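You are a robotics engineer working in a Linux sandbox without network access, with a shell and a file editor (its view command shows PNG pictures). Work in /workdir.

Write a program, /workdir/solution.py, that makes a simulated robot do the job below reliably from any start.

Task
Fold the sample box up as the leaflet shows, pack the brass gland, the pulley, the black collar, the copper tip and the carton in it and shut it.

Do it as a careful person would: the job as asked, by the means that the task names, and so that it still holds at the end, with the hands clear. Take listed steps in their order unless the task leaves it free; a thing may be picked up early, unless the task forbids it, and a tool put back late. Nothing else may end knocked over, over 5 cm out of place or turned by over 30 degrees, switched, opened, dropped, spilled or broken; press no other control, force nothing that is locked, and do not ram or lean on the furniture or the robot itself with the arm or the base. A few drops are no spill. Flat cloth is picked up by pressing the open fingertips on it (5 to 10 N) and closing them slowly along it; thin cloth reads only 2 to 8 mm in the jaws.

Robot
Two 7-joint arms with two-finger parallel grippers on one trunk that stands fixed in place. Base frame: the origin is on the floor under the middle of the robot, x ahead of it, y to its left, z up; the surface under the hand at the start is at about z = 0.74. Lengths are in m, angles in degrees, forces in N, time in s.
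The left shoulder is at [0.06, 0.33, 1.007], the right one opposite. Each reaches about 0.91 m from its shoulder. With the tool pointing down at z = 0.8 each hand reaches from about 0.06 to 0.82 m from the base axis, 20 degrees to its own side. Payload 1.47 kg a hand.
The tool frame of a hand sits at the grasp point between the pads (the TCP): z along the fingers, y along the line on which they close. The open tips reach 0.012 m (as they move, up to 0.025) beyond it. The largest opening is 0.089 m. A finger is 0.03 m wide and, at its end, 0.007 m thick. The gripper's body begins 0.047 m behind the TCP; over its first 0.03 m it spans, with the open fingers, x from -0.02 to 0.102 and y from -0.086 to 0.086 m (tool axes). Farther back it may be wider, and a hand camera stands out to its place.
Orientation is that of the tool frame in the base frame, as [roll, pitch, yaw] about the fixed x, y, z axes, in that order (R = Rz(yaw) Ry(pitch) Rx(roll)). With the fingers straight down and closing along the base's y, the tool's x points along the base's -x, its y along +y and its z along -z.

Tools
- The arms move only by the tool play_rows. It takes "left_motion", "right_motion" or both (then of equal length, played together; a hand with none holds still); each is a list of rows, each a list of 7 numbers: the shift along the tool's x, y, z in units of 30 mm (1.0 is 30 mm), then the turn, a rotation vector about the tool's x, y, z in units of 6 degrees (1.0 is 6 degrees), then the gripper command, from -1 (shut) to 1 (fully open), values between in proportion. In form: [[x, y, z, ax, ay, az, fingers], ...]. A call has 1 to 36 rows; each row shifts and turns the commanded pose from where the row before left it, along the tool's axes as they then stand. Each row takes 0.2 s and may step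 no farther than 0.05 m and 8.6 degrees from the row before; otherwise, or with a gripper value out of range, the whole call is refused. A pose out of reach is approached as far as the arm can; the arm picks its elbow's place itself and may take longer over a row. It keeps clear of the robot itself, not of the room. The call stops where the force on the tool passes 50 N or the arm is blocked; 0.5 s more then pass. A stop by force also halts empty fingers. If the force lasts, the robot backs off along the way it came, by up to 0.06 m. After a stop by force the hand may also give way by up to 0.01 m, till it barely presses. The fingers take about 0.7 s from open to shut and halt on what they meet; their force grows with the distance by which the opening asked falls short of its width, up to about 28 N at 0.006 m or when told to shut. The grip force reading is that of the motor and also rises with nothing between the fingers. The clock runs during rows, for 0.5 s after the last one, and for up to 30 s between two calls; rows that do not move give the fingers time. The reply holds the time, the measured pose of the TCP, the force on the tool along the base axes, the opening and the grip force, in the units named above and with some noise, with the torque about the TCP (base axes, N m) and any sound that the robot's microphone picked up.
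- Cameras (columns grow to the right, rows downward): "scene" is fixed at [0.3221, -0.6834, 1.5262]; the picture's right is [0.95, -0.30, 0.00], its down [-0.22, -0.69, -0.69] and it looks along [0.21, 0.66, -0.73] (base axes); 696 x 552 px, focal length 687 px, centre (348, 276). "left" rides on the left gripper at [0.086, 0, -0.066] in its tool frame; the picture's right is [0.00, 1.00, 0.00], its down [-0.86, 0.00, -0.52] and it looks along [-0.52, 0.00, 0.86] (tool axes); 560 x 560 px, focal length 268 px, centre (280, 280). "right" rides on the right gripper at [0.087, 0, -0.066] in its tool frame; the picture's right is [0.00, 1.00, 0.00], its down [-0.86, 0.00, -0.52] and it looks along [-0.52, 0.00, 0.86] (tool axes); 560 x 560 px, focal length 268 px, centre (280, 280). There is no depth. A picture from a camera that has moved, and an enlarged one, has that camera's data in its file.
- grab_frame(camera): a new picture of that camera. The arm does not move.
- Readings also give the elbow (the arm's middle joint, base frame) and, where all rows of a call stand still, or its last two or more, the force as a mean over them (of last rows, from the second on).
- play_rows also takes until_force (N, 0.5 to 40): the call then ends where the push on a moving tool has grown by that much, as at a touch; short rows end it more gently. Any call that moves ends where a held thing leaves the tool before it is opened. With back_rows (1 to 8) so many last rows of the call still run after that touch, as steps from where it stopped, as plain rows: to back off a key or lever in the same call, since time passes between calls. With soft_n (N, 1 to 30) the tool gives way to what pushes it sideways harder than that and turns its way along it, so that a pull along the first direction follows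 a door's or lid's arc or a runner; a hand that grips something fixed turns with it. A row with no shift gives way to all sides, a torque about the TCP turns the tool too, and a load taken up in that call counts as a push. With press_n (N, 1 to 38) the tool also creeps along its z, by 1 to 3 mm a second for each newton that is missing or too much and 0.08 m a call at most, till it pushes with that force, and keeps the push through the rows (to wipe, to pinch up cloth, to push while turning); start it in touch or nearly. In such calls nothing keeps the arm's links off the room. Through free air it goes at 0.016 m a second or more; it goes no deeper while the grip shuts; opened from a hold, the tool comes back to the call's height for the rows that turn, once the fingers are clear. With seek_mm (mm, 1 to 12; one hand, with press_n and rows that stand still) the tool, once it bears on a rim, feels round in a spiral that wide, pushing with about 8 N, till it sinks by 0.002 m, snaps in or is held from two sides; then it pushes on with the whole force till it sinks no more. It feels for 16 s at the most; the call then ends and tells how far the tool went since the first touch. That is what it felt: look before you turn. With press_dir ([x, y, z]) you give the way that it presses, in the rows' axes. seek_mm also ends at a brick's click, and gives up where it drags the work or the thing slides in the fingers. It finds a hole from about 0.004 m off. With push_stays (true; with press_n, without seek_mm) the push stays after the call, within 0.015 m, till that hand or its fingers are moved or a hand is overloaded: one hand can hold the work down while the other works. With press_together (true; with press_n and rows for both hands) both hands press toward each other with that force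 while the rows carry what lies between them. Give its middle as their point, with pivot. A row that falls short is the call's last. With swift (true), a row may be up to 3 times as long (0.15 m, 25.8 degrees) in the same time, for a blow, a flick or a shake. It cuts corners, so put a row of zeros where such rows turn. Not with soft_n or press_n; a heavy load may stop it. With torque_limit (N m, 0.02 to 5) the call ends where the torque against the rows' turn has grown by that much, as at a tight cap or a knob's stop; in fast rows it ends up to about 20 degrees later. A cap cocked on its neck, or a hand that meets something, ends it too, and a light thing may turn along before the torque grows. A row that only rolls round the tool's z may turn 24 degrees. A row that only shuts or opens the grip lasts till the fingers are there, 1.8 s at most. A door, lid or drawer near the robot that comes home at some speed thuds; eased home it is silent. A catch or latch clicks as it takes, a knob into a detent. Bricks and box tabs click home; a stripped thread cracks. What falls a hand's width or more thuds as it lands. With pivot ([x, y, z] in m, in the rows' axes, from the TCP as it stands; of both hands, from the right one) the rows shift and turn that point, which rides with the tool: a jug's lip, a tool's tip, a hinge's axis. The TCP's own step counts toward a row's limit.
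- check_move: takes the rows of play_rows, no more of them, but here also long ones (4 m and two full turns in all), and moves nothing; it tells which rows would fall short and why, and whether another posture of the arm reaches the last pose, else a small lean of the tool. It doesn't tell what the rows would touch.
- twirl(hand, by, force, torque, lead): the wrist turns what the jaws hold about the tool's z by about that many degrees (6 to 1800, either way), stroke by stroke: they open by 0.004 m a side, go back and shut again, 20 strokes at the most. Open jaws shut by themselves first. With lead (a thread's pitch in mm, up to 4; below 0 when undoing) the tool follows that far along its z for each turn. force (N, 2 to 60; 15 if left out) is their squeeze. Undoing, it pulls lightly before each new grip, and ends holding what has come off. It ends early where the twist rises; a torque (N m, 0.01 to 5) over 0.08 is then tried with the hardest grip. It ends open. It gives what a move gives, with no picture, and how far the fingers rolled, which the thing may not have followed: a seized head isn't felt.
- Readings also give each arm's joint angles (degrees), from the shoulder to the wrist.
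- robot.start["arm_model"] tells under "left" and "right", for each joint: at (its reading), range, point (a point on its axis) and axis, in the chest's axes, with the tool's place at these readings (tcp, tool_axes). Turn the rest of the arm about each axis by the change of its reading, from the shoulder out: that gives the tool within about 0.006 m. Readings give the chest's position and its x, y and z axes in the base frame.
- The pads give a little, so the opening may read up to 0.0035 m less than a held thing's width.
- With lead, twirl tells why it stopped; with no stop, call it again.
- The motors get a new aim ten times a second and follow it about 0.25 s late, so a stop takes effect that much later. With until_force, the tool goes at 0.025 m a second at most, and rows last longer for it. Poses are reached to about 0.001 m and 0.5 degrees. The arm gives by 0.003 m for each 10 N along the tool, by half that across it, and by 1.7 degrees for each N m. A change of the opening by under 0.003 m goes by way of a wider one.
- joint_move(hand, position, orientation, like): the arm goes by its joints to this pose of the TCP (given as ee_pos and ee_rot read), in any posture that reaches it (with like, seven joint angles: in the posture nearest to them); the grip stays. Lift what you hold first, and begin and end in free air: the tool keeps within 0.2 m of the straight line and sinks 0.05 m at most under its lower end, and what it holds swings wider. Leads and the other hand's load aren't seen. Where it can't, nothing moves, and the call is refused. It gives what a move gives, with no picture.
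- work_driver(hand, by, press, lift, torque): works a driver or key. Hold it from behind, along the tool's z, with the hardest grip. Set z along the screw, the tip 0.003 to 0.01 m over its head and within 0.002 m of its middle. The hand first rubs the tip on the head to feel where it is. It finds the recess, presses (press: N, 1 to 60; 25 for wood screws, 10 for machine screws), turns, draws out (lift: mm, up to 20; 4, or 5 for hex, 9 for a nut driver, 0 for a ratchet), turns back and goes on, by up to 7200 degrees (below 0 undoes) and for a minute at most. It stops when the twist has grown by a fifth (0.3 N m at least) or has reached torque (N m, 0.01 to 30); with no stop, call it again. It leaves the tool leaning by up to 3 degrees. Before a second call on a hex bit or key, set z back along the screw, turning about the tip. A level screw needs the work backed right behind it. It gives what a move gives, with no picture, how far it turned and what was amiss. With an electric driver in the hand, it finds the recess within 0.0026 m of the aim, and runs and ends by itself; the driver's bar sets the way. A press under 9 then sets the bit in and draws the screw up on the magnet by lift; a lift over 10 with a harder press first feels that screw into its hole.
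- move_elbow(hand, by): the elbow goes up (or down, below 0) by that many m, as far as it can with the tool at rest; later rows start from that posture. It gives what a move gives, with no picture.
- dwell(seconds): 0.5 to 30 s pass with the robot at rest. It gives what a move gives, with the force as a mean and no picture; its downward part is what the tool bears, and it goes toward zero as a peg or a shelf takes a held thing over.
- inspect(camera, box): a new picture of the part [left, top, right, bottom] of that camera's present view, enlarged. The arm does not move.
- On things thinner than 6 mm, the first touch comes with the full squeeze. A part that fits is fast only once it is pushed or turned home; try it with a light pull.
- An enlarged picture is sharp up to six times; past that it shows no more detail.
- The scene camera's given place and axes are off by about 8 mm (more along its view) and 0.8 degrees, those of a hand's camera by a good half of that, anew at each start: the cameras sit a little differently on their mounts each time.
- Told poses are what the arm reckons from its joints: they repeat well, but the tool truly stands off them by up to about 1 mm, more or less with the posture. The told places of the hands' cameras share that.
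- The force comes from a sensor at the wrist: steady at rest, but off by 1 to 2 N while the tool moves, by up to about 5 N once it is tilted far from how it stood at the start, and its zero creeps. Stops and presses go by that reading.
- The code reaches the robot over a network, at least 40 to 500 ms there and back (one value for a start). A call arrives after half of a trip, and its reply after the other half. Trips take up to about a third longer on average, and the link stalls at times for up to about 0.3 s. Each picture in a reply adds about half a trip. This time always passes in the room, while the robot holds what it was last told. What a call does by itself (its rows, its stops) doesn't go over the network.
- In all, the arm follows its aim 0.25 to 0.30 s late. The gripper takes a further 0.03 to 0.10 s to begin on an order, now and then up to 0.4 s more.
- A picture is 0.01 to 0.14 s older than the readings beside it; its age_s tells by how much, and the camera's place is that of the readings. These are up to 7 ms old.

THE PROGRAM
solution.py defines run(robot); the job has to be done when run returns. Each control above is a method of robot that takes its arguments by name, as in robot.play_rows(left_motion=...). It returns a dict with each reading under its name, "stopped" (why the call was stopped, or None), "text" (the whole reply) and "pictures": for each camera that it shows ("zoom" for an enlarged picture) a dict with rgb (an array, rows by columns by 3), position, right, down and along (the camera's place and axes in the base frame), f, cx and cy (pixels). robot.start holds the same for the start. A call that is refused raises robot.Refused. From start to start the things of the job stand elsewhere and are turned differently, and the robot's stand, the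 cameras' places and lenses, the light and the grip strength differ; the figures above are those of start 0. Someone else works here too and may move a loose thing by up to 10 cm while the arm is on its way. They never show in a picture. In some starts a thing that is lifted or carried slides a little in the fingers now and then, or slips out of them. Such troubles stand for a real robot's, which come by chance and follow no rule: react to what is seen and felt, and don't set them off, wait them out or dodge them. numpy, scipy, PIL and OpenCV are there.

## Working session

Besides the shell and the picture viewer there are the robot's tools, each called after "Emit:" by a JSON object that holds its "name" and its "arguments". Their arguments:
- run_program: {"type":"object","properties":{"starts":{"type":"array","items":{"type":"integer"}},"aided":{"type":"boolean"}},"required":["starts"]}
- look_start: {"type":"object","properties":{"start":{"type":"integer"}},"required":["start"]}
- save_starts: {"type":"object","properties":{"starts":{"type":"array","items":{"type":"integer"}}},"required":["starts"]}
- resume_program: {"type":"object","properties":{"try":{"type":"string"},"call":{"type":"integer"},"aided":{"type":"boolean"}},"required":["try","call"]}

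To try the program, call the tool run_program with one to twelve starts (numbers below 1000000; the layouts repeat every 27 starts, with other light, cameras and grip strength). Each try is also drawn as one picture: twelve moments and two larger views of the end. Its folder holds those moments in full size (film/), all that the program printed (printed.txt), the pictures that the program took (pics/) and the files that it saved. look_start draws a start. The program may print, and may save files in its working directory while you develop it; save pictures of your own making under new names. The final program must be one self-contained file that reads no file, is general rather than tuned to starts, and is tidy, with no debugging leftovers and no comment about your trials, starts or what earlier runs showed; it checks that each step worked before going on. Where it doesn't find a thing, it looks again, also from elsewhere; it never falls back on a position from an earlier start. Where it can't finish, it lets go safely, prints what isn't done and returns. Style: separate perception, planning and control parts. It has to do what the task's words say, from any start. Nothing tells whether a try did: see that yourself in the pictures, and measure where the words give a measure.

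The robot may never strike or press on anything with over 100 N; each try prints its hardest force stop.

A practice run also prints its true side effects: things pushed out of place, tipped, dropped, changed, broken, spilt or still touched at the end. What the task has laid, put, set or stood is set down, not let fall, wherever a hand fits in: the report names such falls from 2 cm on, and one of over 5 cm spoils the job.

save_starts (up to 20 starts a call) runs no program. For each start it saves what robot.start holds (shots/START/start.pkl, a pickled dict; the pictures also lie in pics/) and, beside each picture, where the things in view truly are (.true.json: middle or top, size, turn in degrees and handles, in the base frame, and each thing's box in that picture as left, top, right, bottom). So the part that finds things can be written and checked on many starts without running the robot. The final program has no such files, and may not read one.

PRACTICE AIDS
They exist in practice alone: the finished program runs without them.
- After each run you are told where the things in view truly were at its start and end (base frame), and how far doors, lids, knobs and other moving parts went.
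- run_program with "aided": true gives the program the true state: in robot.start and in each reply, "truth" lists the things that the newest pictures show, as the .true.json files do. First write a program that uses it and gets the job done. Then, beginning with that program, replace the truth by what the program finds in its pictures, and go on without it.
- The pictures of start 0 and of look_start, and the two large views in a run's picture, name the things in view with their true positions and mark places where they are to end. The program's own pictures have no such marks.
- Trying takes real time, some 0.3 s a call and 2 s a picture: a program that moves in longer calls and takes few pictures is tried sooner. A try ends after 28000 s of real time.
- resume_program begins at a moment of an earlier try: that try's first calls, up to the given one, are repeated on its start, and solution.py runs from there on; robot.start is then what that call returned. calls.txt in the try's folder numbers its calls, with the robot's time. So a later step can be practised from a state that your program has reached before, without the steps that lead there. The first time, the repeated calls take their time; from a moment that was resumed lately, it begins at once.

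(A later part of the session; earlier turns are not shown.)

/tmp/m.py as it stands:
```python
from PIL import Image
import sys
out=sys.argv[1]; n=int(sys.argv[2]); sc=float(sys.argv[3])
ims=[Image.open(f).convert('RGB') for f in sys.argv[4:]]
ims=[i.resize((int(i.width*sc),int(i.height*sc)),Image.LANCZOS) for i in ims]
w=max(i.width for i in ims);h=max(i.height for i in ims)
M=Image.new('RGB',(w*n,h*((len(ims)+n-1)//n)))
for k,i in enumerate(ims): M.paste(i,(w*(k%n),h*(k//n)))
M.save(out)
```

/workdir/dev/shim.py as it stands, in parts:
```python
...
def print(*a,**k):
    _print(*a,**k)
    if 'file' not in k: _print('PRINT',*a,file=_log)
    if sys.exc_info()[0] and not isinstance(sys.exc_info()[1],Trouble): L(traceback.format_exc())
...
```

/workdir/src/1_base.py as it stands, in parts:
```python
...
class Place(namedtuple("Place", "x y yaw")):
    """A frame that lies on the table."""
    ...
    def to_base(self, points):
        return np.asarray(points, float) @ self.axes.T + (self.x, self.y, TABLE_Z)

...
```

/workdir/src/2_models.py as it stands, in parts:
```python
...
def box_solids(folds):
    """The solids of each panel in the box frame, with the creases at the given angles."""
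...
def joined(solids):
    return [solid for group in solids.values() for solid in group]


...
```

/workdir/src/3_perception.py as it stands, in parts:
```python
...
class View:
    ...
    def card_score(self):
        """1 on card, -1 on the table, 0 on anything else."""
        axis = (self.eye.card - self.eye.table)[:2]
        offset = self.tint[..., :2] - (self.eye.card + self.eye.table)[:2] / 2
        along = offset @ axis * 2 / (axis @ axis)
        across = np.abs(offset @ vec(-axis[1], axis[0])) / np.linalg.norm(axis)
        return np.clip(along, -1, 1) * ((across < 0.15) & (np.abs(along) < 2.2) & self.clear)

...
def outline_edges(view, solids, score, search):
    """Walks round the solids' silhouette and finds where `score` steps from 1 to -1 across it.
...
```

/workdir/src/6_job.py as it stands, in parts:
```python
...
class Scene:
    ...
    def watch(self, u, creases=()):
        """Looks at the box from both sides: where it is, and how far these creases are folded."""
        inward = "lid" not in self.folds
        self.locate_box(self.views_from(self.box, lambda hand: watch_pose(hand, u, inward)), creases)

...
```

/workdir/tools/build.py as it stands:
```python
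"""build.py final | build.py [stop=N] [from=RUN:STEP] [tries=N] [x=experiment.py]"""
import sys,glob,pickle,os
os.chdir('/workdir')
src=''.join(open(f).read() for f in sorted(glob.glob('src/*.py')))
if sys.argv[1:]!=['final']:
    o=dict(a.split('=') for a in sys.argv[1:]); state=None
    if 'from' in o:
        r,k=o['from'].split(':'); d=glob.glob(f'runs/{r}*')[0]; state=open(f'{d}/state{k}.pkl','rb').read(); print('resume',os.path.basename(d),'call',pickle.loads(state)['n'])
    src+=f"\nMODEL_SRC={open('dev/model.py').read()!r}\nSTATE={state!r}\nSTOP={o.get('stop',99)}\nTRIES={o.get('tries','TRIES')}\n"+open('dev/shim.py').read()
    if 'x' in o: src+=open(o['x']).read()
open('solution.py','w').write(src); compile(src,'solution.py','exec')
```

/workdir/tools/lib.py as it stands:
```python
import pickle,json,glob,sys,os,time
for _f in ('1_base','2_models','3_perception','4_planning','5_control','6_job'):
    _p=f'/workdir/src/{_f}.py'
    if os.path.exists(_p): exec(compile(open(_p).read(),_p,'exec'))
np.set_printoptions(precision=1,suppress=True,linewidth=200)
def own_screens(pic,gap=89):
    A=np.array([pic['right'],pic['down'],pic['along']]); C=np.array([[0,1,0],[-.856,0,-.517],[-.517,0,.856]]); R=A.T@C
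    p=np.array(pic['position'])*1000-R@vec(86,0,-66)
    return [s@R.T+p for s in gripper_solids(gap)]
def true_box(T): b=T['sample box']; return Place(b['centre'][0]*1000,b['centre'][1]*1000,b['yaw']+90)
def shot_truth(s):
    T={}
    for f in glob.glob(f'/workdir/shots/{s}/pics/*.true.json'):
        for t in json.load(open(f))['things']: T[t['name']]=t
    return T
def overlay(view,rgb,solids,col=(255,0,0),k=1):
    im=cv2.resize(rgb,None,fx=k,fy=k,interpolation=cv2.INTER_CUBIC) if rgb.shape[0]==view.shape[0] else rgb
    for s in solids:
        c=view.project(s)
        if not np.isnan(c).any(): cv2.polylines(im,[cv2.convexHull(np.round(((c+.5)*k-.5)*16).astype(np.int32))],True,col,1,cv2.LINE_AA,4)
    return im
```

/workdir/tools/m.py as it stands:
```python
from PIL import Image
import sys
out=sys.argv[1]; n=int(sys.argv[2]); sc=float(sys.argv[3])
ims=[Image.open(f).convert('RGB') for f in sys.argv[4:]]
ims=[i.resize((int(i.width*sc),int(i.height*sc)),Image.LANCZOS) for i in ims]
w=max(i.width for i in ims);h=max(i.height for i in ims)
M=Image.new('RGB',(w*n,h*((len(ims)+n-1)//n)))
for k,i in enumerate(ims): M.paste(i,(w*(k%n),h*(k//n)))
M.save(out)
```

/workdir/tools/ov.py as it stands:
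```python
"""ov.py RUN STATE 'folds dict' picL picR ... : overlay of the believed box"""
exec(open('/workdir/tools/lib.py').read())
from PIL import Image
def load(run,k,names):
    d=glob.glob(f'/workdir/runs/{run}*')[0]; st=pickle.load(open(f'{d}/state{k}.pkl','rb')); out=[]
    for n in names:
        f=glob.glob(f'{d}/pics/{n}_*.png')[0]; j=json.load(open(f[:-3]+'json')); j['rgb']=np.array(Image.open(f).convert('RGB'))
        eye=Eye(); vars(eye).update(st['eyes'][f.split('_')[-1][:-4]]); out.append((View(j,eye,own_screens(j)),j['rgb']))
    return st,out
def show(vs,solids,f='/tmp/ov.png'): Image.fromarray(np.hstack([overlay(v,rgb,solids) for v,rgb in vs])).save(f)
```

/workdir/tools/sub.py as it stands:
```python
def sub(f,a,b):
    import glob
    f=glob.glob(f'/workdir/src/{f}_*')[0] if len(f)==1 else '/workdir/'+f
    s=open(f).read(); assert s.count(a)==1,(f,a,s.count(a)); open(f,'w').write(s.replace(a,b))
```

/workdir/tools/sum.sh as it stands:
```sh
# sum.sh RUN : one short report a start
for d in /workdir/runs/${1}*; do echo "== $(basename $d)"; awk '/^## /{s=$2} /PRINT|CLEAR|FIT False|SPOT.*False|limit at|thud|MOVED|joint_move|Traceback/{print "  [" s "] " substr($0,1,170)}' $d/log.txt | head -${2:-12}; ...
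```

Emit:
{"name": "run_program", "arguments": {"starts": [7,8,9,10], "aided": true}}

```text
start 7: the program ran to its end; ended at 948 s after 480 calls; force stops 0; side effects: none; picture: runs/070_start7/film.png
truly, at the start (base frame, m): sample box middle [0.469, -0.138, 0.741], turned -81.0 degrees; brass gland middle [0.486, 0.208, 0.753], turned -9.0 degrees; sample box inside top [0.471, -0.138, 0.743], turned -81.0 degrees; pulley middle [0.34, 0.101, 0.75], turned 164.0 degrees; black collar middle [0.608, 0.232, 0.749], turned -159.0 degrees; copper tip middle [0.669, -0.291, 0.755], turned -52.0 degrees; carton middle [0.428, -0.314, 0.751], turned 112.0 degrees; sample box right side middle [0.486, -0.246, 0.741], turned to 0.0 degrees (shut 90.0, open 0.0); sample box right back ear middle [0.576, -0.232, 0.741], turned to 0.0 degrees (shut 90.0, open 0.0); sample box left side middle [0.452, -0.03, 0.741], turned to 0.0 degrees (shut 90.0, open 0.0); sample box right front ear middle [0.393, -0.26, 0.741], turned to -0.0 degrees (shut 90.0, open 0.0); sample box left back ear middle [0.543, -0.017, 0.741], turned to 0.0 degrees (shut 90.0, open 0.0); sample box right lid wing middle [0.663, -0.208, 0.741], turned to 0.0 degrees (shut 90.0, open 0.0); sample box left front ear middle [0.359, -0.045, 0.741], turned to -0.0 degrees (shut 90.0, open 0.0); sample box back wall middle [0.56, -0.124, 0.741], turned to -0.0 degrees (shut 90.0, open 0.0); sample box left lid wing middle [0.633, -0.013, 0.741], turned to 0.0 degrees (shut 90.0, open 0.0)
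truly, at the end (base frame, m): sample box middle [0.37, -0.003, 0.741], turned -90.0 degrees; sample box inside top [0.371, -0.003, 0.743], turned -90.0 degrees; sample box right side middle [0.37, -0.089, 0.764], turned to 89.8 degrees (shut 90.0, open 0.0); sample box left side middle [0.369, 0.084, 0.764], turned to 89.9 degrees (shut 90.0, open 0.0); sample box left lid wing middle [0.374, 0.079, 0.766], turned to 89.1 degrees (shut 90.0, open 0.0); sample box wall top middle [0.304, -0.003, 0.787], turned to 82.2 degrees (shut 90.0, open 0.0); sample box lid middle [0.377, -0.003, 0.783], turned to 95.4 degrees (shut 90.0, open 0.0); sample box inner wall middle [0.307, -0.003, 0.765], turned to 96.8 degrees (shut 90.0, open 0.0); sample box front wall middle [0.3, -0.003, 0.764], turned to 89.4 degrees (shut 90.0, open 0.0); sample box lid flap middle [0.312, -0.003, 0.762], turned to 84.2 degrees (shut 90.0, open 0.0); sample box back wall middle [0.44, -0.002, 0.764], turned to 87.4 degrees (shut 90.0, open 0.0)
truly, parts that move: sample box right side turns from 90 (shut) to 0 (open) degrees: 0 at the start, -0.1 to 145.9 on the way, 89.8 at the end; sample box right back ear turns from 90 (shut) to 0 (open) degrees: 0 at the start, -24.8 to 172 on the way, 89.4 at the end; sample box left side turns from 90 (shut) to 0 (open) degrees: 0 at the start, -0.1 to 145.6 on the way, 89.9 at the end; sample box right front ear turns from 90 (shut) to 0 (open) degrees: -0 at the start, -24.8 to 172 on the way, 89.6 at the end; sample box left back ear turns from 90 (shut) to 0 (open) degrees: 0 at the start, -24.1 to 172 on the way, 89.4 at the end; sample box right lid wing turns from 90 (shut) to 0 (open) degrees: 0 at the start, 0 to 172 on the way, 89.3 at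 the end; sample box left front ear turns from 90 (shut) to 0 (open) degrees: -0 at the start, -24.1 to 172 on the way, 89.6 at the end; sample box back wall turns from 90 (shut) to 0 (open) degrees: -0 at the start, -0.3 to 90.7 on the way, 87.4 at the end
reached 20

start 8: the program ran to its end; ended at 840 s after 475 calls; force stops 0; side effects: none; picture: runs/070_start8/film.png
truly, at the start (base frame, m): sample box middle [0.499, -0.075, 0.741], turned -72.0 degrees; brass gland middle [0.608, 0.189, 0.753], turned -46.0 degrees; sample box inside top [0.501, -0.074, 0.743], turned -72.0 degrees; pulley middle [0.719, 0.24, 0.75], turned -64.0 degrees; black collar middle [0.434, 0.157, 0.749], turned 171.0 degrees; copper tip middle [0.562, -0.314, 0.755], turned 97.0 degrees; carton middle [0.704, -0.203, 0.751], turned -93.0 degrees; sample box right side middle [0.534, -0.178, 0.741], turned to 0.0 degrees (shut 90.0, open 0.0); sample box left side middle [0.465, 0.029, 0.741], turned to 0.0 degrees (shut 90.0, open 0.0); sample box right front ear middle [0.444, -0.208, 0.741], turned to -0.0 degrees (shut 90.0, open 0.0); sample box left back ear middle [0.551, 0.058, 0.741], turned to 0.0 degrees (shut 90.0, open 0.0); sample box right back ear middle [0.62, -0.149, 0.741], turned to 0.0 degrees (shut 90.0, open 0.0); sample box left front ear middle [0.375, -0.001, 0.741], turned to -0.0 degrees (shut 90.0, open 0.0); sample box left lid wing middle [0.64, 0.076, 0.741], turned to 0.0 degrees (shut 90.0, open 0.0); sample box right lid wing middle [0.702, -0.111, 0.741], turned to 0.0 degrees (shut 90.0, open 0.0); sample box front wall middle [0.412, -0.103, 0.741], turned to -0.0 degrees (shut 90.0, open 0.0)
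truly, at the end (base frame, m): sample box middle [0.403, 0.009, 0.741], turned -90.0 degrees; sample box inside top [0.405, 0.009, 0.743], turned -90.0 degrees; sample box left side middle [0.404, 0.095, 0.764], turned to 89.7 degrees (shut 90.0, open 0.0); sample box left lid wing middle [0.409, 0.091, 0.766], turned to 88.9 degrees (shut 90.0, open 0.0); sample box right side middle [0.403, -0.078, 0.764], turned to 90.0 degrees (shut 90.0, open 0.0); sample box right lid wing middle [0.408, -0.074, 0.766], turned to 88.6 degrees (shut 90.0, open 0.0); sample box wall top middle [0.337, 0.009, 0.787], turned to 81.4 degrees (shut 90.0, open 0.0); sample box inner wall middle [0.341, 0.009, 0.765], turned to 97.6 degrees (shut 90.0, open 0.0); sample box front wall middle [0.334, 0.009, 0.764], turned to 89.4 degrees (shut 90.0, open 0.0); sample box lid middle [0.41, 0.009, 0.783], turned to 95.5 degrees (shut 90.0, open 0.0); sample box lid flap middle [0.346, 0.009, 0.762], turned to 84.0 degrees (shut 90.0, open 0.0); sample box back wall middle [0.473, 0.009, 0.764], turned to 87.4 degrees (shut 90.0, open 0.0)
truly, parts that move: sample box right side turns from 90 (shut) to 0 (open) degrees: 0 at the start, 0 to 145.8 on the way, 90 at the end; sample box left side turns from 90 (shut) to 0 (open) degrees: 0 at the start, -0.1 to 145.7 on the way, 89.7 at the end; sample box right front ear turns from 90 (shut) to 0 (open) degrees: -0 at the start, -24.4 to 172 on the way, 89.6 at the end; sample box left back ear turns from 90 (shut) to 0 (open) degrees: 0 at the start, -24.4 to 172 on the way, 89.6 at the end; sample box right back ear turns from 90 (shut) to 0 (open) degrees: 0 at the start, -24.4 to 172 on the way, 89.4 at the end; sample box left front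 ear turns from 90 (shut) to 0 (open) degrees: -0 at the start, -24.5 to 172 on the way, 89.6 at the end; sample box left lid wing turns from 90 (shut) to 0 (open) degrees: 0 at the start, 0 to 172 on the way, 88.9 at the end; sample box right lid wing turns from 90 (shut) to 0 (open) degrees: 0 at the start, 0 to 172 on the way, 88.6 at the end
reached 20

start 9: the program ran to its end; ended at 934 s after 488 calls; force stops 0; side effects: none; picture: runs/070_start9/film.png
truly, at the start (base frame, m): sample box middle [0.595, 0.017, 0.741], turned -58.0 degrees; brass gland middle [0.461, 0.175, 0.753], turned -93.0 degrees; sample box inside top [0.596, 0.018, 0.743], turned -58.0 degrees; pulley middle [0.309, 0.086, 0.75], turned 33.0 degrees; black collar middle [0.554, 0.241, 0.749], turned 77.0 degrees; copper tip middle [0.448, -0.405, 0.755], turned -139.0 degrees; carton middle [0.343, -0.214, 0.751], turned 59.0 degrees; sample box left side middle [0.537, 0.109, 0.741], turned to 0.0 degrees (shut 90.0, open 0.0); sample box left back ear middle [0.615, 0.157, 0.741], turned to 0.0 degrees (shut 90.0, open 0.0); sample box left front ear middle [0.457, 0.059, 0.741], turned to -0.0 degrees (shut 90.0, open 0.0); sample box left lid wing middle [0.696, 0.197, 0.741], turned to 0.0 degrees (shut 90.0, open 0.0); sample box back wall middle [0.673, 0.065, 0.741], turned to -0.0 degrees (shut 90.0, open 0.0); sample box lid middle [0.746, 0.111, 0.741], turned to 0.0 degrees (shut 90.0, open 0.0); sample box front wall middle [0.517, -0.032, 0.741], turned to -0.0 degrees (shut 90.0, open 0.0); sample box inner wall middle [0.474, -0.059, 0.741], turned to 0.0 degrees (shut 90.0, open 0.0); sample box wall top middle [0.495, -0.046, 0.741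], turned to -0.0 degrees (shut 90.0, open 0.0)
truly, at the end (base frame, m): sample box inside top [0.373, 0.018, 0.743], turned -90.0 degrees; sample box left side middle [0.371, 0.104, 0.764], turned to 89.7 degrees (shut 90.0, open 0.0); sample box left lid wing middle [0.376, 0.1, 0.766], turned to 89.0 degrees (shut 90.0, open 0.0); sample box right side middle [0.372, -0.069, 0.764], turned to 89.7 degrees (shut 90.0, open 0.0); sample box right lid wing middle [0.377, -0.065, 0.766], turned to 88.9 degrees (shut 90.0, open 0.0); sample box wall top middle [0.305, 0.018, 0.787], turned to 82.3 degrees (shut 90.0, open 0.0); sample box lid middle [0.378, 0.018, 0.783], turned to 95.4 degrees (shut 90.0, open 0.0); sample box inner wall middle [0.309, 0.018, 0.765], turned to 96.7 degrees (shut 90.0, open 0.0); sample box front wall middle [0.302, 0.018, 0.764], turned to 89.4 degrees (shut 90.0, open 0.0); sample box lid flap middle [0.314, 0.018, 0.762], turned to 84.2 degrees (shut 90.0, open 0.0); sample box back wall middle [0.442, 0.018, 0.764], turned to 87.4 degrees (shut 90.0, open 0.0)
truly, parts that move: sample box left side turns from 90 (shut) to 0 (open) degrees: 0 at the start, -0.1 to 145.4 on the way, 89.7 at the end; sample box left back ear turns from 90 (shut) to 0 (open) degrees: 0 at the start, -23.5 to 172 on the way, 89.4 at the end; sample box left front ear turns from 90 (shut) to 0 (open) degrees: -0 at the start, -23.5 to 172 on the way, 89.6 at the end; sample box left lid wing turns from 90 (shut) to 0 (open) degrees: 0 at the start, 0 to 172 on the way, 89 at the end; sample box back wall turns from 90 (shut) to 0 (open) degrees: -0 at the start, -0.2 to 90.7 on the way, 87.4 at the end; sample box lid turns from 90 (shut) to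 0 (open) degrees: 0 at the start, 0 to 95.4 on the way, 95.4 at the end; sample box front wall turns from 90 (shut) to 0 (open) degrees: -0 at the start, -0.1 to 90.7 on the way, 89.4 at the end; sample box inner wall turns from 90 (shut) to 0 (open) degrees: 0 at the start, 0 to 132.4 on the way, 96.7 at the end
reached 20

start 10: the program ran to its end; ended at 846 s after 464 calls; force stops 0; side effects: none; picture: runs/070_start10/film.png
truly, at the start (base frame, m): sample box middle [0.534, 0.009, 0.741], turned -63.0 degrees; brass gland middle [0.562, 0.24, 0.753], turned 164.0 degrees; sample box inside top [0.536, 0.009, 0.743], turned -63.0 degrees; pulley middle [0.661, 0.232, 0.75], turned 63.0 degrees; black collar middle [0.624, 0.313, 0.749], turned -145.0 degrees; copper tip middle [0.591, -0.231, 0.755], turned 36.0 degrees; carton middle [0.44, -0.292, 0.751], turned -45.0 degrees; sample box right front ear middle [0.499, -0.131, 0.741], turned to -0.0 degrees (shut 90.0, open 0.0); sample box inner wall middle [0.407, -0.056, 0.741], turned to 0.0 degrees (shut 90.0, open 0.0); sample box wall top middle [0.429, -0.044, 0.741], turned to -0.0 degrees (shut 90.0, open 0.0); sample box front wall middle [0.452, -0.033, 0.741], turned to -0.0 degrees (shut 90.0, open 0.0); sample box left side middle [0.485, 0.106, 0.741], turned to 0.0 degrees (shut 90.0, open 0.0); sample box right side middle [0.583, -0.089, 0.741], turned to 0.0 degrees (shut 90.0, open 0.0); sample box left back ear middle [0.567, 0.147, 0.741], turned to 0.0 degrees (shut 90.0, open 0.0); sample box left front ear middle [0.401, 0.064, 0.741], turned to -0.0 degrees (shut 90.0, open 0.0); sample box left lid wing middle [0.652, 0.178, 0.741], turned to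 0.0 degrees (shut 90.0, open 0.0)
truly, at the end (base frame, m): sample box left side middle [0.397, 0.157, 0.764], turned to 89.6 degrees (shut 90.0, open 0.0); sample box left lid wing middle [0.402, 0.153, 0.767], turned to 88.8 degrees (shut 90.0, open 0.0); sample box wall top middle [0.333, 0.069, 0.787], turned to 83.8 degrees (shut 90.0, open 0.0); sample box lid middle [0.407, 0.071, 0.784], turned to 94.9 degrees (shut 90.0, open 0.0); sample box inner wall middle [0.337, 0.069, 0.765], turned to 95.2 degrees (shut 90.0, open 0.0); sample box front wall middle [0.33, 0.069, 0.764], turned to 89.4 degrees (shut 90.0, open 0.0); sample box lid flap middle [0.342, 0.069, 0.763], turned to 84.7 degrees (shut 90.0, open 0.0); sample box back wall middle [0.47, 0.072, 0.764], turned to 87.3 degrees (shut 90.0, open 0.0); sample box right side middle [0.402, -0.016, 0.764], turned to 89.6 degrees (shut 90.0, open 0.0)
truly, parts that move: sample box right front ear turns from 90 (shut) to 0 (open) degrees: -0 at the start, -23.7 to 172 on the way, 89.6 at the end; sample box inner wall turns from 90 (shut) to 0 (open) degrees: 0 at the start, 0 to 127 on the way, 95.2 at the end; sample box wall top turns from 90 (shut) to 0 (open) degrees: -0 at the start, -0 to 85.9 on the way, 83.8 at the end; sample box front wall turns from 90 (shut) to 0 (open) degrees: -0 at the start, -0.2 to 90.7 on the way, 89.4 at the end; sample box left side turns from 90 (shut) to 0 (open) degrees: 0 at the start, -0.1 to 145.4 on the way, 89.6 at the end; sample box right side turns from 90 (shut) to 0 (open) degrees: 0 at the start, -0.1 to 145.6 on the way, 89.6 at the end; sample box left back ear turns from 90 (shut) to 0 (open) degrees: 0 at the start, -23.3 to 172 on the way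, 89.6 at the end; sample box left front ear turns from 90 (shut) to 0 (open) degrees: -0 at the start, -23.4 to 172 on the way, 89.6 at the end
reached 20
```

```bash
cd /workdir && sh tools/sum.sh 070 14
```

```text
== 070_start10
  [0] 4 10s joint_move left [7.1, -3.3, -3.2, 102.0, -0.2, 81.3, 3.9] 
  [0] 8 20s joint_move right [4.6, -3.6, -0.9, 102.2, 0.1, 81.2, 3.5] 
  [2] 75 138s joint_move left [-0.2, -3.6, 4.0, 102.6, 0.0, 80.9, 3.8] 
  [2] 79 147s joint_move right [0.0, -3.6, 3.5, 102.5, 0.4, 81.1, 3.0] 
  [20] PRINT reached 20
== 070_start7
  [0] 4 10s joint_move right [-0.9, -4.1, 4.4, 102.9, 0.4, 80.5, 3.6] 
  [2] 59 121s joint_move left [4.1, -3.3, -0.3, 102.1, 0.0, 81.3, 3.3] 
  [2] 63 131s joint_move right [-4.0, -3.2, 7.7, 101.9, -0.1, 81.5, 3.3] 
  [8] 201 408s joint_move right [-0.8, -3.6, 4.4, 102.5, 0.1, 80.9, 3.5] 
  [12]    FIT False n167 a0.49 [369.2  -2.1   0.5] {'left wing': 92, 'right wing': 92, 'flap': 50, 'back wall': 31}  box(-1,-1;0.4)
  [12]    FIT False n166 a0.49 [369.2  -2.1   0.5] {'left wing': 92, 'right wing': 92, 'flap': 50, 'back wall': 31}  box(-1,-1;0.4)
  [15] 341 680s joint_move left [-3.5, -3.6, 6.8, 102.5, 0.6, 81.0, 3.0] 
  [15]    FIT False n177 a0.48 [369.2  -2.    0.2] {'left wing': 91, 'right wing': 91, 'flap': 54, 'back wall': 29}  box(-1,-1;0.6)
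  [15]    FIT False n177 a0.48 [369.2  -2.    0.2] {'left wing': 91, 'right wing': 91, 'flap': 54, 'back wall': 29}  box(-1,-1;0.6)
  [16] 376 751s joint_move left [-1.9, -3.3, 5.4, 102.1, 0.4, 81.3, 3.6] 
  [17]    MOVED brass gland [-67. -48.   0.] tilt 0
  [20] PRINT reached 20
== 070_start8
  [0] 4 10s joint_move right [4.6, -3.5, -0.9, 102.2, 0.0, 81.2, 3.9] 
  [2] 75 135s joint_move right [1.2, -3.4, 2.4, 102.3, 0.4, 81.2, 3.4] 
  [9] 226 411s joint_move right [5.5, -4.0, -1.8, 102.9, 0.1, 80.6, 3.7] 
  [20] PRINT reached 20
== 070_start9
  [0] 4 10s joint_move left [5.4, -3.7, -1.5, 102.5, -0.3, 80.9, 3.7] 
  [1]    FIT False n63 a0.08 [440.  20.   0.] {}  box(46,-5;19.1)
  [2] 99 187s joint_move left [-4.3, -3.2, 8.1, 101.7, 0.0, 81.6, 3.7] 
  [8] 239 464s joint_move right [1.0, -4.0, 2.5, 102.7, 0.3, 80.9, 3.5] 
  [20] PRINT reached 20
```

```bash
cd /workdir && for s in 7 8 9 10; do echo "$s: $(grep FIT runs/070_start$s/log.txt | awk '{print $4}' | tr -d a | tr '\n' ' ')"; done; grep -E "table|^## 1[2-5]" runs/070_start7/log.txt | cut -c1-220; ls runs/070_start7/pics | grep png | tail -48 | tr '\n' ' '
```

```text
7: 0.78 0.82 0.81 0.68 0.95 0.92 0.92 0.91 0.91 0.88 0.88 0.89 0.84 0.90 0.49 0.49 0.96 0.52 0.55 0.48 0.48 0.94 0.57 0.51 0.52 0.52 0.89 
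8: 0.70 0.74 0.71 0.98 0.97 0.95 0.92 0.92 0.99 0.97 0.97 0.96 0.96 0.69 0.60 0.70 0.70 0.64 0.65 0.65 0.77 0.82 
9: 0.99 0.08 0.96 0.96 0.98 0.98 0.96 0.80 0.95 0.94 0.92 0.91 0.92 0.95 0.94 0.97 0.98 0.98 0.84 0.83 0.82 0.86 0.81 0.84 0.86 0.85 0.94 
10: 0.70 0.66 0.74 0.62 0.96 0.94 0.93 0.90 0.92 0.83 0.93 0.95 0.93 0.90 0.59 0.59 0.57 0.56 0.54 0.63 0.58 0.58 0.79 
   table [ 284.  960. -740.  548.] stations [array([464.,   0.,   0.]), array([370.,   0.,   0.]), array([370.,   0.,   0.])] obst [(array([ 764., -716.]), array([ 928., -524.])), (array([ 768., -484.]), array([ 928., -2
## 12 raise the back wall (resume at call 286)
## 13 set the box ready for packing (resume at call 312)
## 14 pack the pulley (resume at call 316)
## 15 pack the carton (resume at call 337)
249_right.png 275_left.png 276_right.png 302_left.png 303_right.png 328_left.png 329_right.png 345_left.png 346_right.png 349_left.png 350_right.png 352_left.png 353_right.png 355_left.png 356_right.png 359_left.png 360_right.png 365_left.png 377_left.png 378_right.png 382_left.png 391_right.png 404_left.png 405_right.png 408_left.png 409_right.png 411_left.png 412_right.png 414_left.png 415_right.png 419_left.png 427_left.png 439_left.png 440_right.png 445_left.png 448_left.png 451_left.png 463_left.png 464_right.png 469_left.png 473_right.png 485_left.png 486_right.png 490_left.png 494_left.png 495_right.png 527_left.png 528_right.png 
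```

```bash
cd /workdir && cat > /tmp/t.py <<'EOF'
exec(open('/workdir/tools/ov.py').read())
st,vs=load('070_start7',16,(404,405)); box=Place(*st['box']); folds=st['folds']
solids=[box.to_base(s) for s in joined(box_solids(folds))]
ims=[]
for v,rgb in vs:
    im=overlay(v,rgb.copy(),solids)
    e,share=outline_edges(v,solids,v.card_score(),3); print(len(e),share)
    for x,y in e[:,5:7]: cv2.circle(im,(int(round(x)),int(round(y))),1,(0,255,0),-1)
    ims.append(im)
Image.fromarray(np.hstack(ims)).save('/tmp/a.png')
EOF
python3 /tmp/t.py
```

```text
63 0.6494845360824743
89 0.898989898989899
```

View /tmp/a.png

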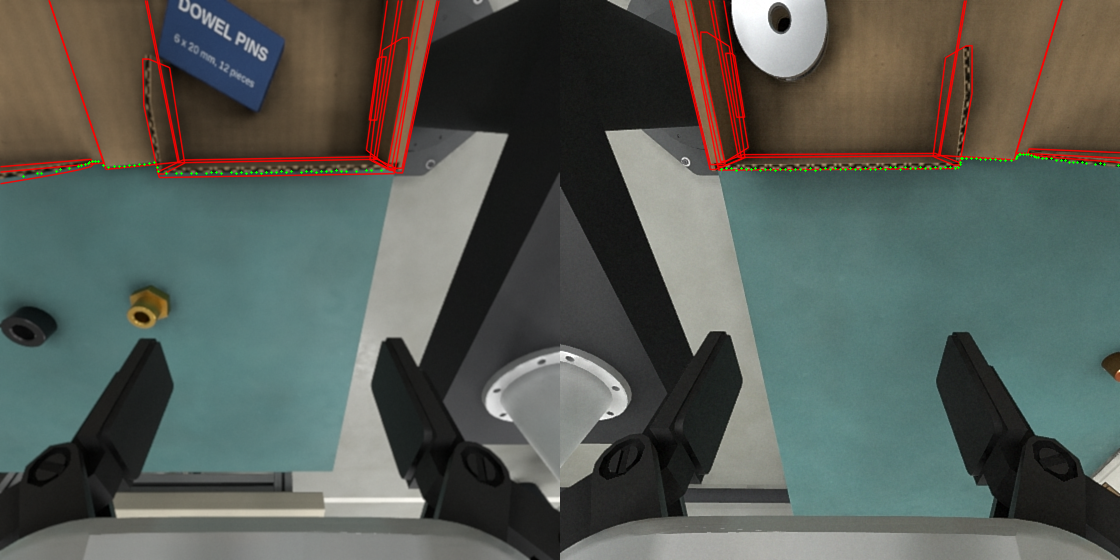

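```bash
cd /workdir && python3 - <<'EOF'
exec(open('/workdir/tools/sub.py').read())
sub('6','inward = "lid" not in self.folds','inward = "back wall" not in self.folds')
EOF
ls pics | head; ls -d runs/00[1-4]*; ls runs/001*/ runs/001*/pics | head -40; ls /workdir/*.png /workdir/dev/*.png /tmp/*leaf* 2>/dev/null
```

```text
runs/002_start0
runs/004_start1
/workdir/dev/blank.pngls: cannot access 'runs/001*/': No such file or directory
ls: cannot access 'runs/001*/pics': No such file or directory
```

```bash
cd /workdir && ls runs/002_start0 runs/002_start0/pics runs/004_start1 runs/004_start1/pics | tr '\n' ' '; ls runs | head -8
```

```text
runs/002_start0: calls.txt film film.png pics printed.txt solution.py z0.png z1.png z2.png z3.png z4.png z5.png z6.png z7.png zr0.png zr1.png  runs/002_start0/pics: 000_left.json 000_left.png 000_right.json 000_right.png 000_scene.json 000_scene.png 001_zoom.json 001_zoom.png 002_zoom.json 002_zoom.png 003_zoom.json 003_zoom.png 004_zoom.json 004_zoom.png 005_zoom.json 005_zoom.png 006_zoom.json 006_zoom.png 007_zoom.json 007_zoom.png 008_zoom.json 008_zoom.png 009_zoom.json 009_zoom.png 010_zoom.json 010_zoom.png  runs/004_start1: calls.txt film film.png l1.png l2.png pics printed.txt r1.png r2.png solution.py  runs/004_start1/pics: 000_left.json 000_left.png 000_right.json 000_right.png 000_scene.json 000_scene.png 010_left.json 010_left.png 011_right.json 011_right.png 022_left.json 022_left.png 023_right.json 023_right.png 002_start0
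004_start1
005_start11
006_start11
007_start11
008_start11
009_start11
010_start11
```

```bash
cd /workdir && python3 tools/m.py /tmp/a.png 2 0.8 runs/002_start0/zr0.png runs/002_start0/zr1.png && python3 -c "
from PIL import Image; print(Image.open('/tmp/a.png').size)"
```

```text
(896, 448)
```

View /tmp/a.png

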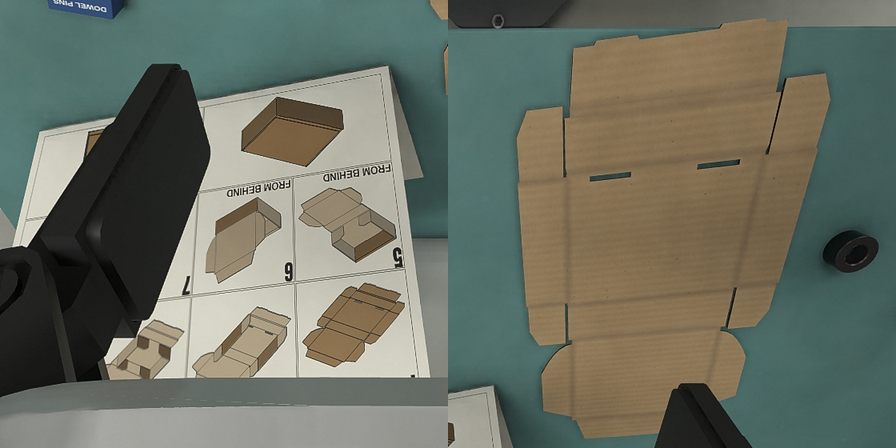

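```bash
cd /workdir && ls runs/070_start8/pics | grep png | head -9 | tr '\n' ' '; python3 - <<'EOF'
from PIL import Image
import glob
f=sorted(glob.glob('runs/070_start8/pics/*_right.png'))[2]
im=Image.open(f).convert('RGB'); print(f)
im.rotate(180).resize((1120,1120),Image.LANCZOS).crop((300,200,1120,900)).save('/tmp/a.png')
EOF
```

```text
000_left.png 000_right.png 000_scene.png 009_left.png 010_right.png 013_left.png 014_right.png 016_left.png 017_right.png runs/070_start8/pics/014_right.png
```

View /tmp/a.png

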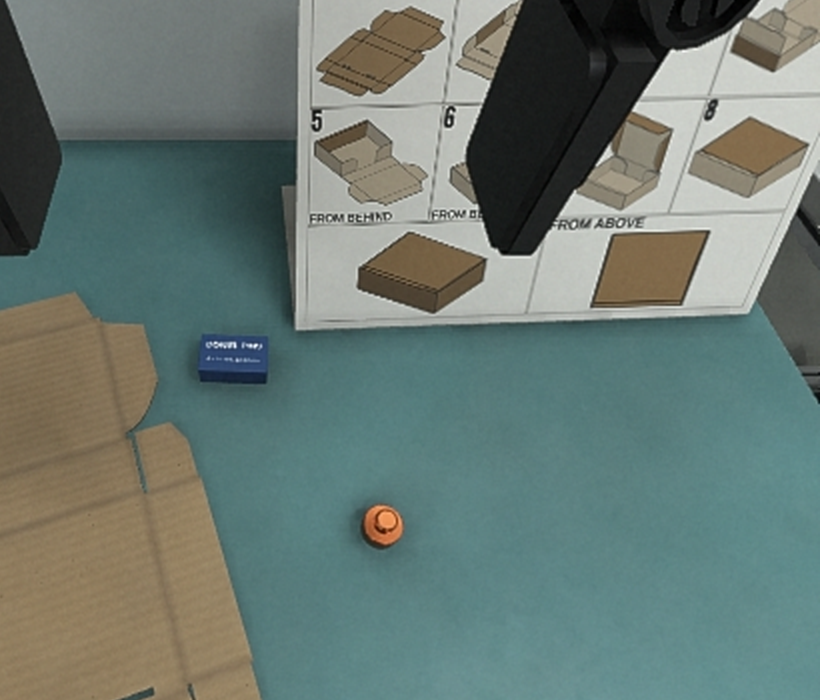

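```bash
cd /workdir && python3 tools/build.py final && mkdir -p keep && cp -r src keep/src_v1 && cp solution.py keep/solution_v1.py && wc solution.py && awk 'length>120' solution.py | head
```

```text
 1789  9937 85518 solution.py
    allowed = (grid.x > table.near) & (grid.x < table.far - 60) & (grid.y > table.right + 40) & (grid.y < table.left - 40)
    return min((slot_pose(name, slot, side) for side in (90, -90)), key=lambda pose: abs(twist(hand, placed(box, pose))))
```

Emit:
{"name": "run_program", "arguments": {"starts": [12,13,14,17]}}

```text
start 12: the program ran to its end; ended at 826 s after 457 calls; force stops 0; side effects: none; picture: runs/071_start12/film.png
truly, at the start (base frame, m): sample box middle [0.436, 0.088, 0.741], turned -83.0 degrees; brass gland middle [0.49, 0.272, 0.753], turned 50.0 degrees; sample box inside top [0.438, 0.088, 0.743], turned -83.0 degrees; pulley middle [0.32, 0.292, 0.75], turned -107.0 degrees; black collar middle [0.297, 0.221, 0.749], turned -157.0 degrees; copper tip middle [0.415, -0.13, 0.755], turned -26.0 degrees; carton middle [0.44, -0.298, 0.751], turned 91.0 degrees; sample box right front ear middle [0.355, -0.031, 0.741], turned to -0.0 degrees (shut 90.0, open 0.0); sample box left side middle [0.423, 0.197, 0.741], turned to 0.0 degrees (shut 90.0, open 0.0); sample box right side middle [0.449, -0.02, 0.741], turned to 0.0 degrees (shut 90.0, open 0.0); sample box left front ear middle [0.329, 0.185, 0.741], turned to -0.0 degrees (shut 90.0, open 0.0); sample box left back ear middle [0.513, 0.207, 0.741], turned to 0.0 degrees (shut 90.0, open 0.0); sample box front wall middle [0.345, 0.077, 0.741], turned to -0.0 degrees (shut 90.0, open 0.0); sample box right back ear middle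 [0.539, -0.009, 0.741], turned to 0.0 degrees (shut 90.0, open 0.0); sample box wall top middle [0.319, 0.074, 0.741], turned to -0.0 degrees (shut 90.0, open 0.0); sample box inner wall middle [0.294, 0.071, 0.741], turned to 0.0 degrees (shut 90.0, open 0.0)
truly, at the end (base frame, m): sample box middle [0.372, 0.147, 0.741], turned -90.0 degrees; sample box inside top [0.373, 0.147, 0.743], turned -90.0 degrees; sample box left side middle [0.372, 0.234, 0.764], turned to 89.7 degrees (shut 90.0, open 0.0); sample box left lid wing middle [0.377, 0.229, 0.766], turned to 88.6 degrees (shut 90.0, open 0.0); sample box wall top middle [0.306, 0.147, 0.787], turned to 82.8 degrees (shut 90.0, open 0.0); sample box lid middle [0.379, 0.147, 0.783], turned to 95.4 degrees (shut 90.0, open 0.0); sample box inner wall middle [0.309, 0.147, 0.765], turned to 96.2 degrees (shut 90.0, open 0.0); sample box front wall middle [0.302, 0.147, 0.764], turned to 89.4 degrees (shut 90.0, open 0.0); sample box lid flap middle [0.314, 0.147, 0.762], turned to 84.2 degrees (shut 90.0, open 0.0); sample box back wall middle [0.442, 0.147, 0.764], turned to 87.4 degrees (shut 90.0, open 0.0); sample box right lid wing middle [0.376, 0.064, 0.766], turned to 88.3 degrees (shut 90.0, open 0.0); sample box right side middle [0.371, 0.06, 0.764], turned to 89.7 degrees (shut 90.0, open 0.0); leaflet middle [0.741, -0.307, 0.873], turned -79.0 degrees
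truly, parts that move: sample box right front ear turns from 90 (shut) to 0 (open) degrees: -0 at the start, -22.8 to 172 on the way, 89.6 at the end; sample box left side turns from 90 (shut) to 0 (open) degrees: 0 at the start, -0.1 to 145.3 on the way, 89.7 at the end; sample box right side turns from 90 (shut) to 0 (open) degrees: 0 at the start, -0.1 to 145.2 on the way, 89.7 at the end; sample box left front ear turns from 90 (shut) to 0 (open) degrees: -0 at the start, -23.1 to 172 on the way, 89.6 at the end; sample box left back ear turns from 90 (shut) to 0 (open) degrees: 0 at the start, -23 to 172 on the way, 89.4 at the end; sample box front wall turns from 90 (shut) to 0 (open) degrees: -0 at the start, -0.2 to 90.7 on the way, 89.4 at the end; sample box right back ear turns from 90 (shut) to 0 (open) degrees: 0 at the start, -22.7 to 172 on the way, 89.4 at the end; sample box wall top turns from 90 (shut) to 0 (open) degrees: -0 at the start, -0 to 85.9 on the way, 82.8 at the end
The box is packed and shut.

start 13: the program ran to its end; ended at 598 s after 271 calls; force stops 0; side effects: none; picture: runs/071_start13/film.png
truly, at the start (base frame, m): sample box middle [0.599, -0.067, 0.741], turned -73.0 degrees; brass gland middle [0.643, 0.357, 0.753], turned -108.0 degrees; sample box inside top [0.601, -0.067, 0.743], turned -73.0 degrees; pulley middle [0.499, 0.159, 0.75], turned 112.0 degrees; black collar middle [0.394, 0.138, 0.749], turned -75.0 degrees; copper tip middle [0.647, -0.228, 0.755], turned -119.0 degrees; carton middle [0.46, -0.284, 0.751], turned 92.0 degrees; sample box inner wall middle [0.462, -0.109, 0.741], turned to 0.0 degrees (shut 90.0, open 0.0); sample box wall top middle [0.486, -0.101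, 0.741], turned to -0.0 degrees (shut 90.0, open 0.0); sample box right front ear middle [0.54, -0.199, 0.741], turned to -0.0 degrees (shut 90.0, open 0.0); sample box front wall middle [0.511, -0.094, 0.741], turned to -0.0 degrees (shut 90.0, open 0.0); sample box left front ear middle [0.477, 0.01, 0.741], turned to -0.0 degrees (shut 90.0, open 0.0); sample box left side middle [0.567, 0.037, 0.741], turned to 0.0 degrees (shut 90.0, open 0.0); sample box right side middle [0.631, -0.172, 0.741], turned to 0.0 degrees (shut 90.0, open 0.0); sample box left back ear middle [0.655, 0.063, 0.741], turned to 0.0 degrees (shut 90.0, open 0.0); sample box right back ear middle [0.718, -0.145, 0.741], turned to 0.0 degrees (shut 90.0, open 0.0)
truly, at the end (base frame, m): sample box middle [0.512, -0.007, 0.742], turned -89.0 degrees; brass gland middle [0.643, 0.357, 0.753], turned -108.0 degrees; sample box inside top [0.513, -0.007, 0.743], turned -89.0 degrees; pulley middle [0.504, 0.237, 0.75], turned 112.0 degrees; black collar middle [0.393, 0.236, 0.749], turned -75.0 degrees; copper tip middle [0.647, -0.228, 0.755], turned -119.0 degrees; carton middle [0.46, -0.284, 0.751], turned 92.0 degrees; sample box right front ear middle [0.447, -0.072, 0.77], turned to 88.6 degrees (shut 90.0, open 0.0); sample box left front ear middle [0.445, 0.055, 0.77], turned to 91.7 degrees (shut 90.0, open 0.0); sample box right side middle [0.514, -0.098, 0.764], turned to 76.7 degrees (shut 90.0, open 0.0); sample box left side middle [0.509, 0.085, 0.764], turned to 77.6 degrees (shut 90.0, open 0.0); sample box inner wall middle [0.418, -0.009, 0.802], turned to 57.2 degrees (shut 90.0, open 0.0); sample box wall top middle [0.411, -0.009, 0.779], turned to 6.1 degrees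 (shut 90.0, open 0.0); sample box front wall middle [0.428, -0.009, 0.759], turned to 49.6 degrees (shut 90.0, open 0.0); sample box right back ear middle [0.577, -0.072, 0.769], turned to 94.6 degrees (shut 90.0, open 0.0); sample box left back ear middle [0.574, 0.062, 0.769], turned to 93.5 degrees (shut 90.0, open 0.0)
truly, parts that move: sample box inner wall turns from 90 (shut) to 0 (open) degrees: 0 at the start, 0 to 127.7 on the way, 57.2 at the end; sample box wall top turns from 90 (shut) to 0 (open) degrees: -0 at the start, -0 to 17 on the way, 6.1 at the end; sample box right front ear turns from 90 (shut) to 0 (open) degrees: -0 at the start, -24.7 to 172 on the way, 88.6 at the end; sample box front wall turns from 90 (shut) to 0 (open) degrees: -0 at the start, -0.2 to 90.7 on the way, 49.6 at the end; sample box left front ear turns from 90 (shut) to 0 (open) degrees: -0 at the start, -23.3 to 172 on the way, 91.7 at the end; sample box left side turns from 90 (shut) to 0 (open) degrees: 0 at the start, -0.1 to 145.3 on the way, 77.6 at the end; sample box right side turns from 90 (shut) to 0 (open) degrees: 0 at the start, -0.1 to 145.9 on the way, 76.7 at the end; sample box left back ear turns from 90 (shut) to 0 (open) degrees: 0 at the start, -23.3 to 172 on the way, 93.5 at the end
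lock the front wall: the inner wall has not come down
lock the front wall: the inner wall has not come down
lock the front wall: the inner wall has not come down
lock the front wall: the inner wall has not come down
lock the front wall: the inner wall has not come down
Not done: lock the front wall; pull the box nearer; crease the left wing; crease the right wing; crease the flap; raise the back wall; set the box ready for packing; pack the pulley; pack the carton; pack the black collar; pack the brass gland; pack the copper tip; shut the lid

start 14: the program ran to its end; ended at 901 s after 496 calls; force stops 0; side effects: none; picture: runs/071_start14/film.png
truly, at the start (base frame, m): sample box middle [0.552, -0.09, 0.741], turned -93.0 degrees; brass gland middle [0.752, 0.133, 0.753], turned -163.0 degrees; sample box inside top [0.554, -0.09, 0.743], turned -93.0 degrees; pulley middle [0.466, 0.223, 0.75], turned 106.0 degrees; black collar middle [0.573, 0.113, 0.749], turned -172.0 degrees; copper tip middle [0.573, -0.375, 0.755], turned 29.0 degrees; carton middle [0.681, -0.414, 0.751], turned 13.0 degrees; sample box left front ear middle [0.463, 0.024, 0.741], turned to -0.0 degrees (shut 90.0, open 0.0); sample box right front ear middle [0.453, -0.194, 0.741], turned to -0.0 degrees (shut 90.0, open 0.0); sample box left side middle [0.557, 0.019, 0.741], turned to 0.0 degrees (shut 90.0, open 0.0); sample box wall top middle [0.435, -0.084, 0.741], turned to -0.0 degrees (shut 90.0, open 0.0); sample box inner wall middle [0.409, -0.083, 0.741], turned to 0.0 degrees (shut 90.0, open 0.0); sample box front wall middle [0.46, -0.085, 0.741], turned to -0.0 degrees (shut 90.0, open 0.0); sample box right side middle [0.547, -0.199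, 0.741], turned to 0.0 degrees (shut 90.0, open 0.0); sample box left back ear middle [0.648, 0.015, 0.741], turned to 0.0 degrees (shut 90.0, open 0.0); sample box right back ear middle [0.638, -0.203, 0.741], turned to 0.0 degrees (shut 90.0, open 0.0)
truly, at the end (base frame, m): sample box inside top [0.464, 0.08, 0.743], turned -90.0 degrees; sample box left side middle [0.462, 0.167, 0.764], turned to 89.6 degrees (shut 90.0, open 0.0); sample box left lid wing middle [0.467, 0.163, 0.767], turned to 88.7 degrees (shut 90.0, open 0.0); sample box wall top middle [0.396, 0.08, 0.787], turned to 82.7 degrees (shut 90.0, open 0.0); sample box front wall middle [0.393, 0.08, 0.764], turned to 89.4 degrees (shut 90.0, open 0.0); sample box inner wall middle [0.4, 0.08, 0.765], turned to 96.4 degrees (shut 90.0, open 0.0); sample box lid flap middle [0.405, 0.08, 0.763], turned to 84.6 degrees (shut 90.0, open 0.0); sample box lid middle [0.469, 0.08, 0.784], turned to 95.0 degrees (shut 90.0, open 0.0); sample box back wall middle [0.533, 0.081, 0.764], turned to 87.3 degrees (shut 90.0, open 0.0); sample box right side middle [0.463, -0.006, 0.764], turned to 90.1 degrees (shut 90.0, open 0.0); sample box right lid wing middle [0.468, -0.002, 0.767], turned to 88.9 degrees (shut 90.0, open 0.0)
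truly, parts that move: sample box left front ear turns from 90 (shut) to 0 (open) degrees: -0 at the start, -24.3 to 172 on the way, 89.6 at the end; sample box right front ear turns from 90 (shut) to 0 (open) degrees: -0 at the start, -23.3 to 172 on the way, 89.6 at the end; sample box left side turns from 90 (shut) to 0 (open) degrees: 0 at the start, -0.1 to 145.7 on the way, 89.6 at the end; sample box wall top turns from 90 (shut) to 0 (open) degrees: -0 at the start, -0 to 86.4 on the way, 82.7 at the end; sample box inner wall turns from 90 (shut) to 0 (open) degrees: 0 at the start, 0 to 126.7 on the way, 96.4 at the end; sample box front wall turns from 90 (shut) to 0 (open) degrees: -0 at the start, -0.1 to 90.7 on the way, 89.4 at the end; sample box right side turns from 90 (shut) to 0 (open) degrees: 0 at the start, -0.1 to 145.4 on the way, 90.1 at the end; sample box left back ear turns from 90 (shut) to 0 (open) degrees: 0 at the start, -24.3 to 172 on the way, 89.6 at the end
make room to fold: the brass gland is not seen steadily
pack the copper tip: the right hand does not reach a pose
The box is packed and shut.

start 17: the program ran to its end; ended at 1043 s after 535 calls; force stops 0; side effects: none; picture: runs/071_start17/film.png
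truly, at the start (base frame, m): sample box middle [0.554, 0.112, 0.741], turned 85.0 degrees; brass gland middle [0.532, 0.376, 0.753], turned -179.0 degrees; sample box inside top [0.553, 0.112, 0.743], turned 85.0 degrees; pulley middle [0.519, 0.296, 0.75], turned 164.0 degrees; black collar middle [0.793, 0.331, 0.749], turned -133.0 degrees; copper tip middle [0.527, -0.159, 0.755], turned 169.0 degrees; carton middle [0.646, -0.045, 0.751], turned -166.0 degrees; sample box left side middle [0.544, 0.003, 0.741], turned to -0.0 degrees (shut 90.0, open 0.0); sample box left front ear middle [0.638, -0.005, 0.741], turned to -0.0 degrees (shut 90.0, open 0.0); sample box left back ear middle [0.454, 0.012, 0.741], turned to 0.0 degrees (shut 90.0, open 0.0); sample box right back ear middle [0.473, 0.229, 0.741], turned to 0.0 degrees (shut 90.0, open 0.0); sample box right lid wing middle [0.383, 0.227, 0.741], turned to 0.0 degrees (shut 90.0, open 0.0); sample box front wall middle [0.646, 0.104, 0.741], turned to -0.0 degrees (shut 90.0, open 0.0); sample box right side middle [0.564, 0.221, 0.741], turned to -0.0 degrees (shut 90.0, open 0.0); sample box wall top middle [0.671, 0.102, 0.741], turned to 0.0 degrees (shut 90.0, open 0.0); sample box back wall middle [0.463, 0.12, 0.741], turned to -0.0 degrees (shut 90.0, open 0.0)
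truly, at the end (base frame, m): sample box middle [0.462, 0.078, 0.741], turned -90.0 degrees; sample box inside top [0.464, 0.078, 0.743], turned -90.0 degrees; sample box left side middle [0.462, 0.165, 0.764], turned to 89.6 degrees (shut 90.0, open 0.0); sample box left lid wing middle [0.467, 0.16, 0.767], turned to 88.8 degrees (shut 90.0, open 0.0); sample box wall top middle [0.396, 0.078, 0.787], turned to 81.7 degrees (shut 90.0, open 0.0); sample box front wall middle [0.393, 0.078, 0.764], turned to 89.4 degrees (shut 90.0, open 0.0); sample box inner wall middle [0.4, 0.078, 0.765], turned to 97.3 degrees (shut 90.0, open 0.0); sample box lid flap middle [0.404, 0.078, 0.763], turned to 84.6 degrees (shut 90.0, open 0.0); sample box lid middle [0.469, 0.078, 0.784], turned to 95.0 degrees (shut 90.0, open 0.0); sample box back wall middle [0.532, 0.078, 0.764], turned to 87.3 degrees (shut 90.0, open 0.0); sample box right side middle [0.462, -0.009, 0.764], turned to 89.6 degrees (shut 90.0, open 0.0); sample box right lid wing middle [0.467, -0.004, 0.767], turned to 89.0 degrees (shut 90.0, open 0.0)
truly, parts that move: sample box left side turns from 90 (shut) to 0 (open) degrees: -0 at the start, -0.1 to 145.2 on the way, 89.6 at the end; sample box left front ear turns from 90 (shut) to 0 (open) degrees: -0 at the start, -23 to 172 on the way, 89.6 at the end; sample box left back ear turns from 90 (shut) to 0 (open) degrees: 0 at the start, -23 to 172 on the way, 89.5 at the end; sample box right back ear turns from 90 (shut) to 0 (open) degrees: 0 at the start, -24 to 172 on the way, 89.4 at the end; sample box right lid wing turns from 90 (shut) to 0 (open) degrees: 0 at the start, 0 to 172 on the way, 89 at the end; sample box front wall turns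 from 90 (shut) to 0 (open) degrees: -0 at the start, -0.2 to 90.7 on the way, 89.4 at the end; sample box right side turns from 90 (shut) to 0 (open) degrees: -0 at the start, -0.1 to 145.6 on the way, 89.6 at the end; sample box wall top turns from 90 (shut) to 0 (open) degrees: 0 at the start, -0.1 to 86.4 on the way, 81.7 at the end
make room to fold: the pulley is not in the fingers
The box is packed and shut.
```

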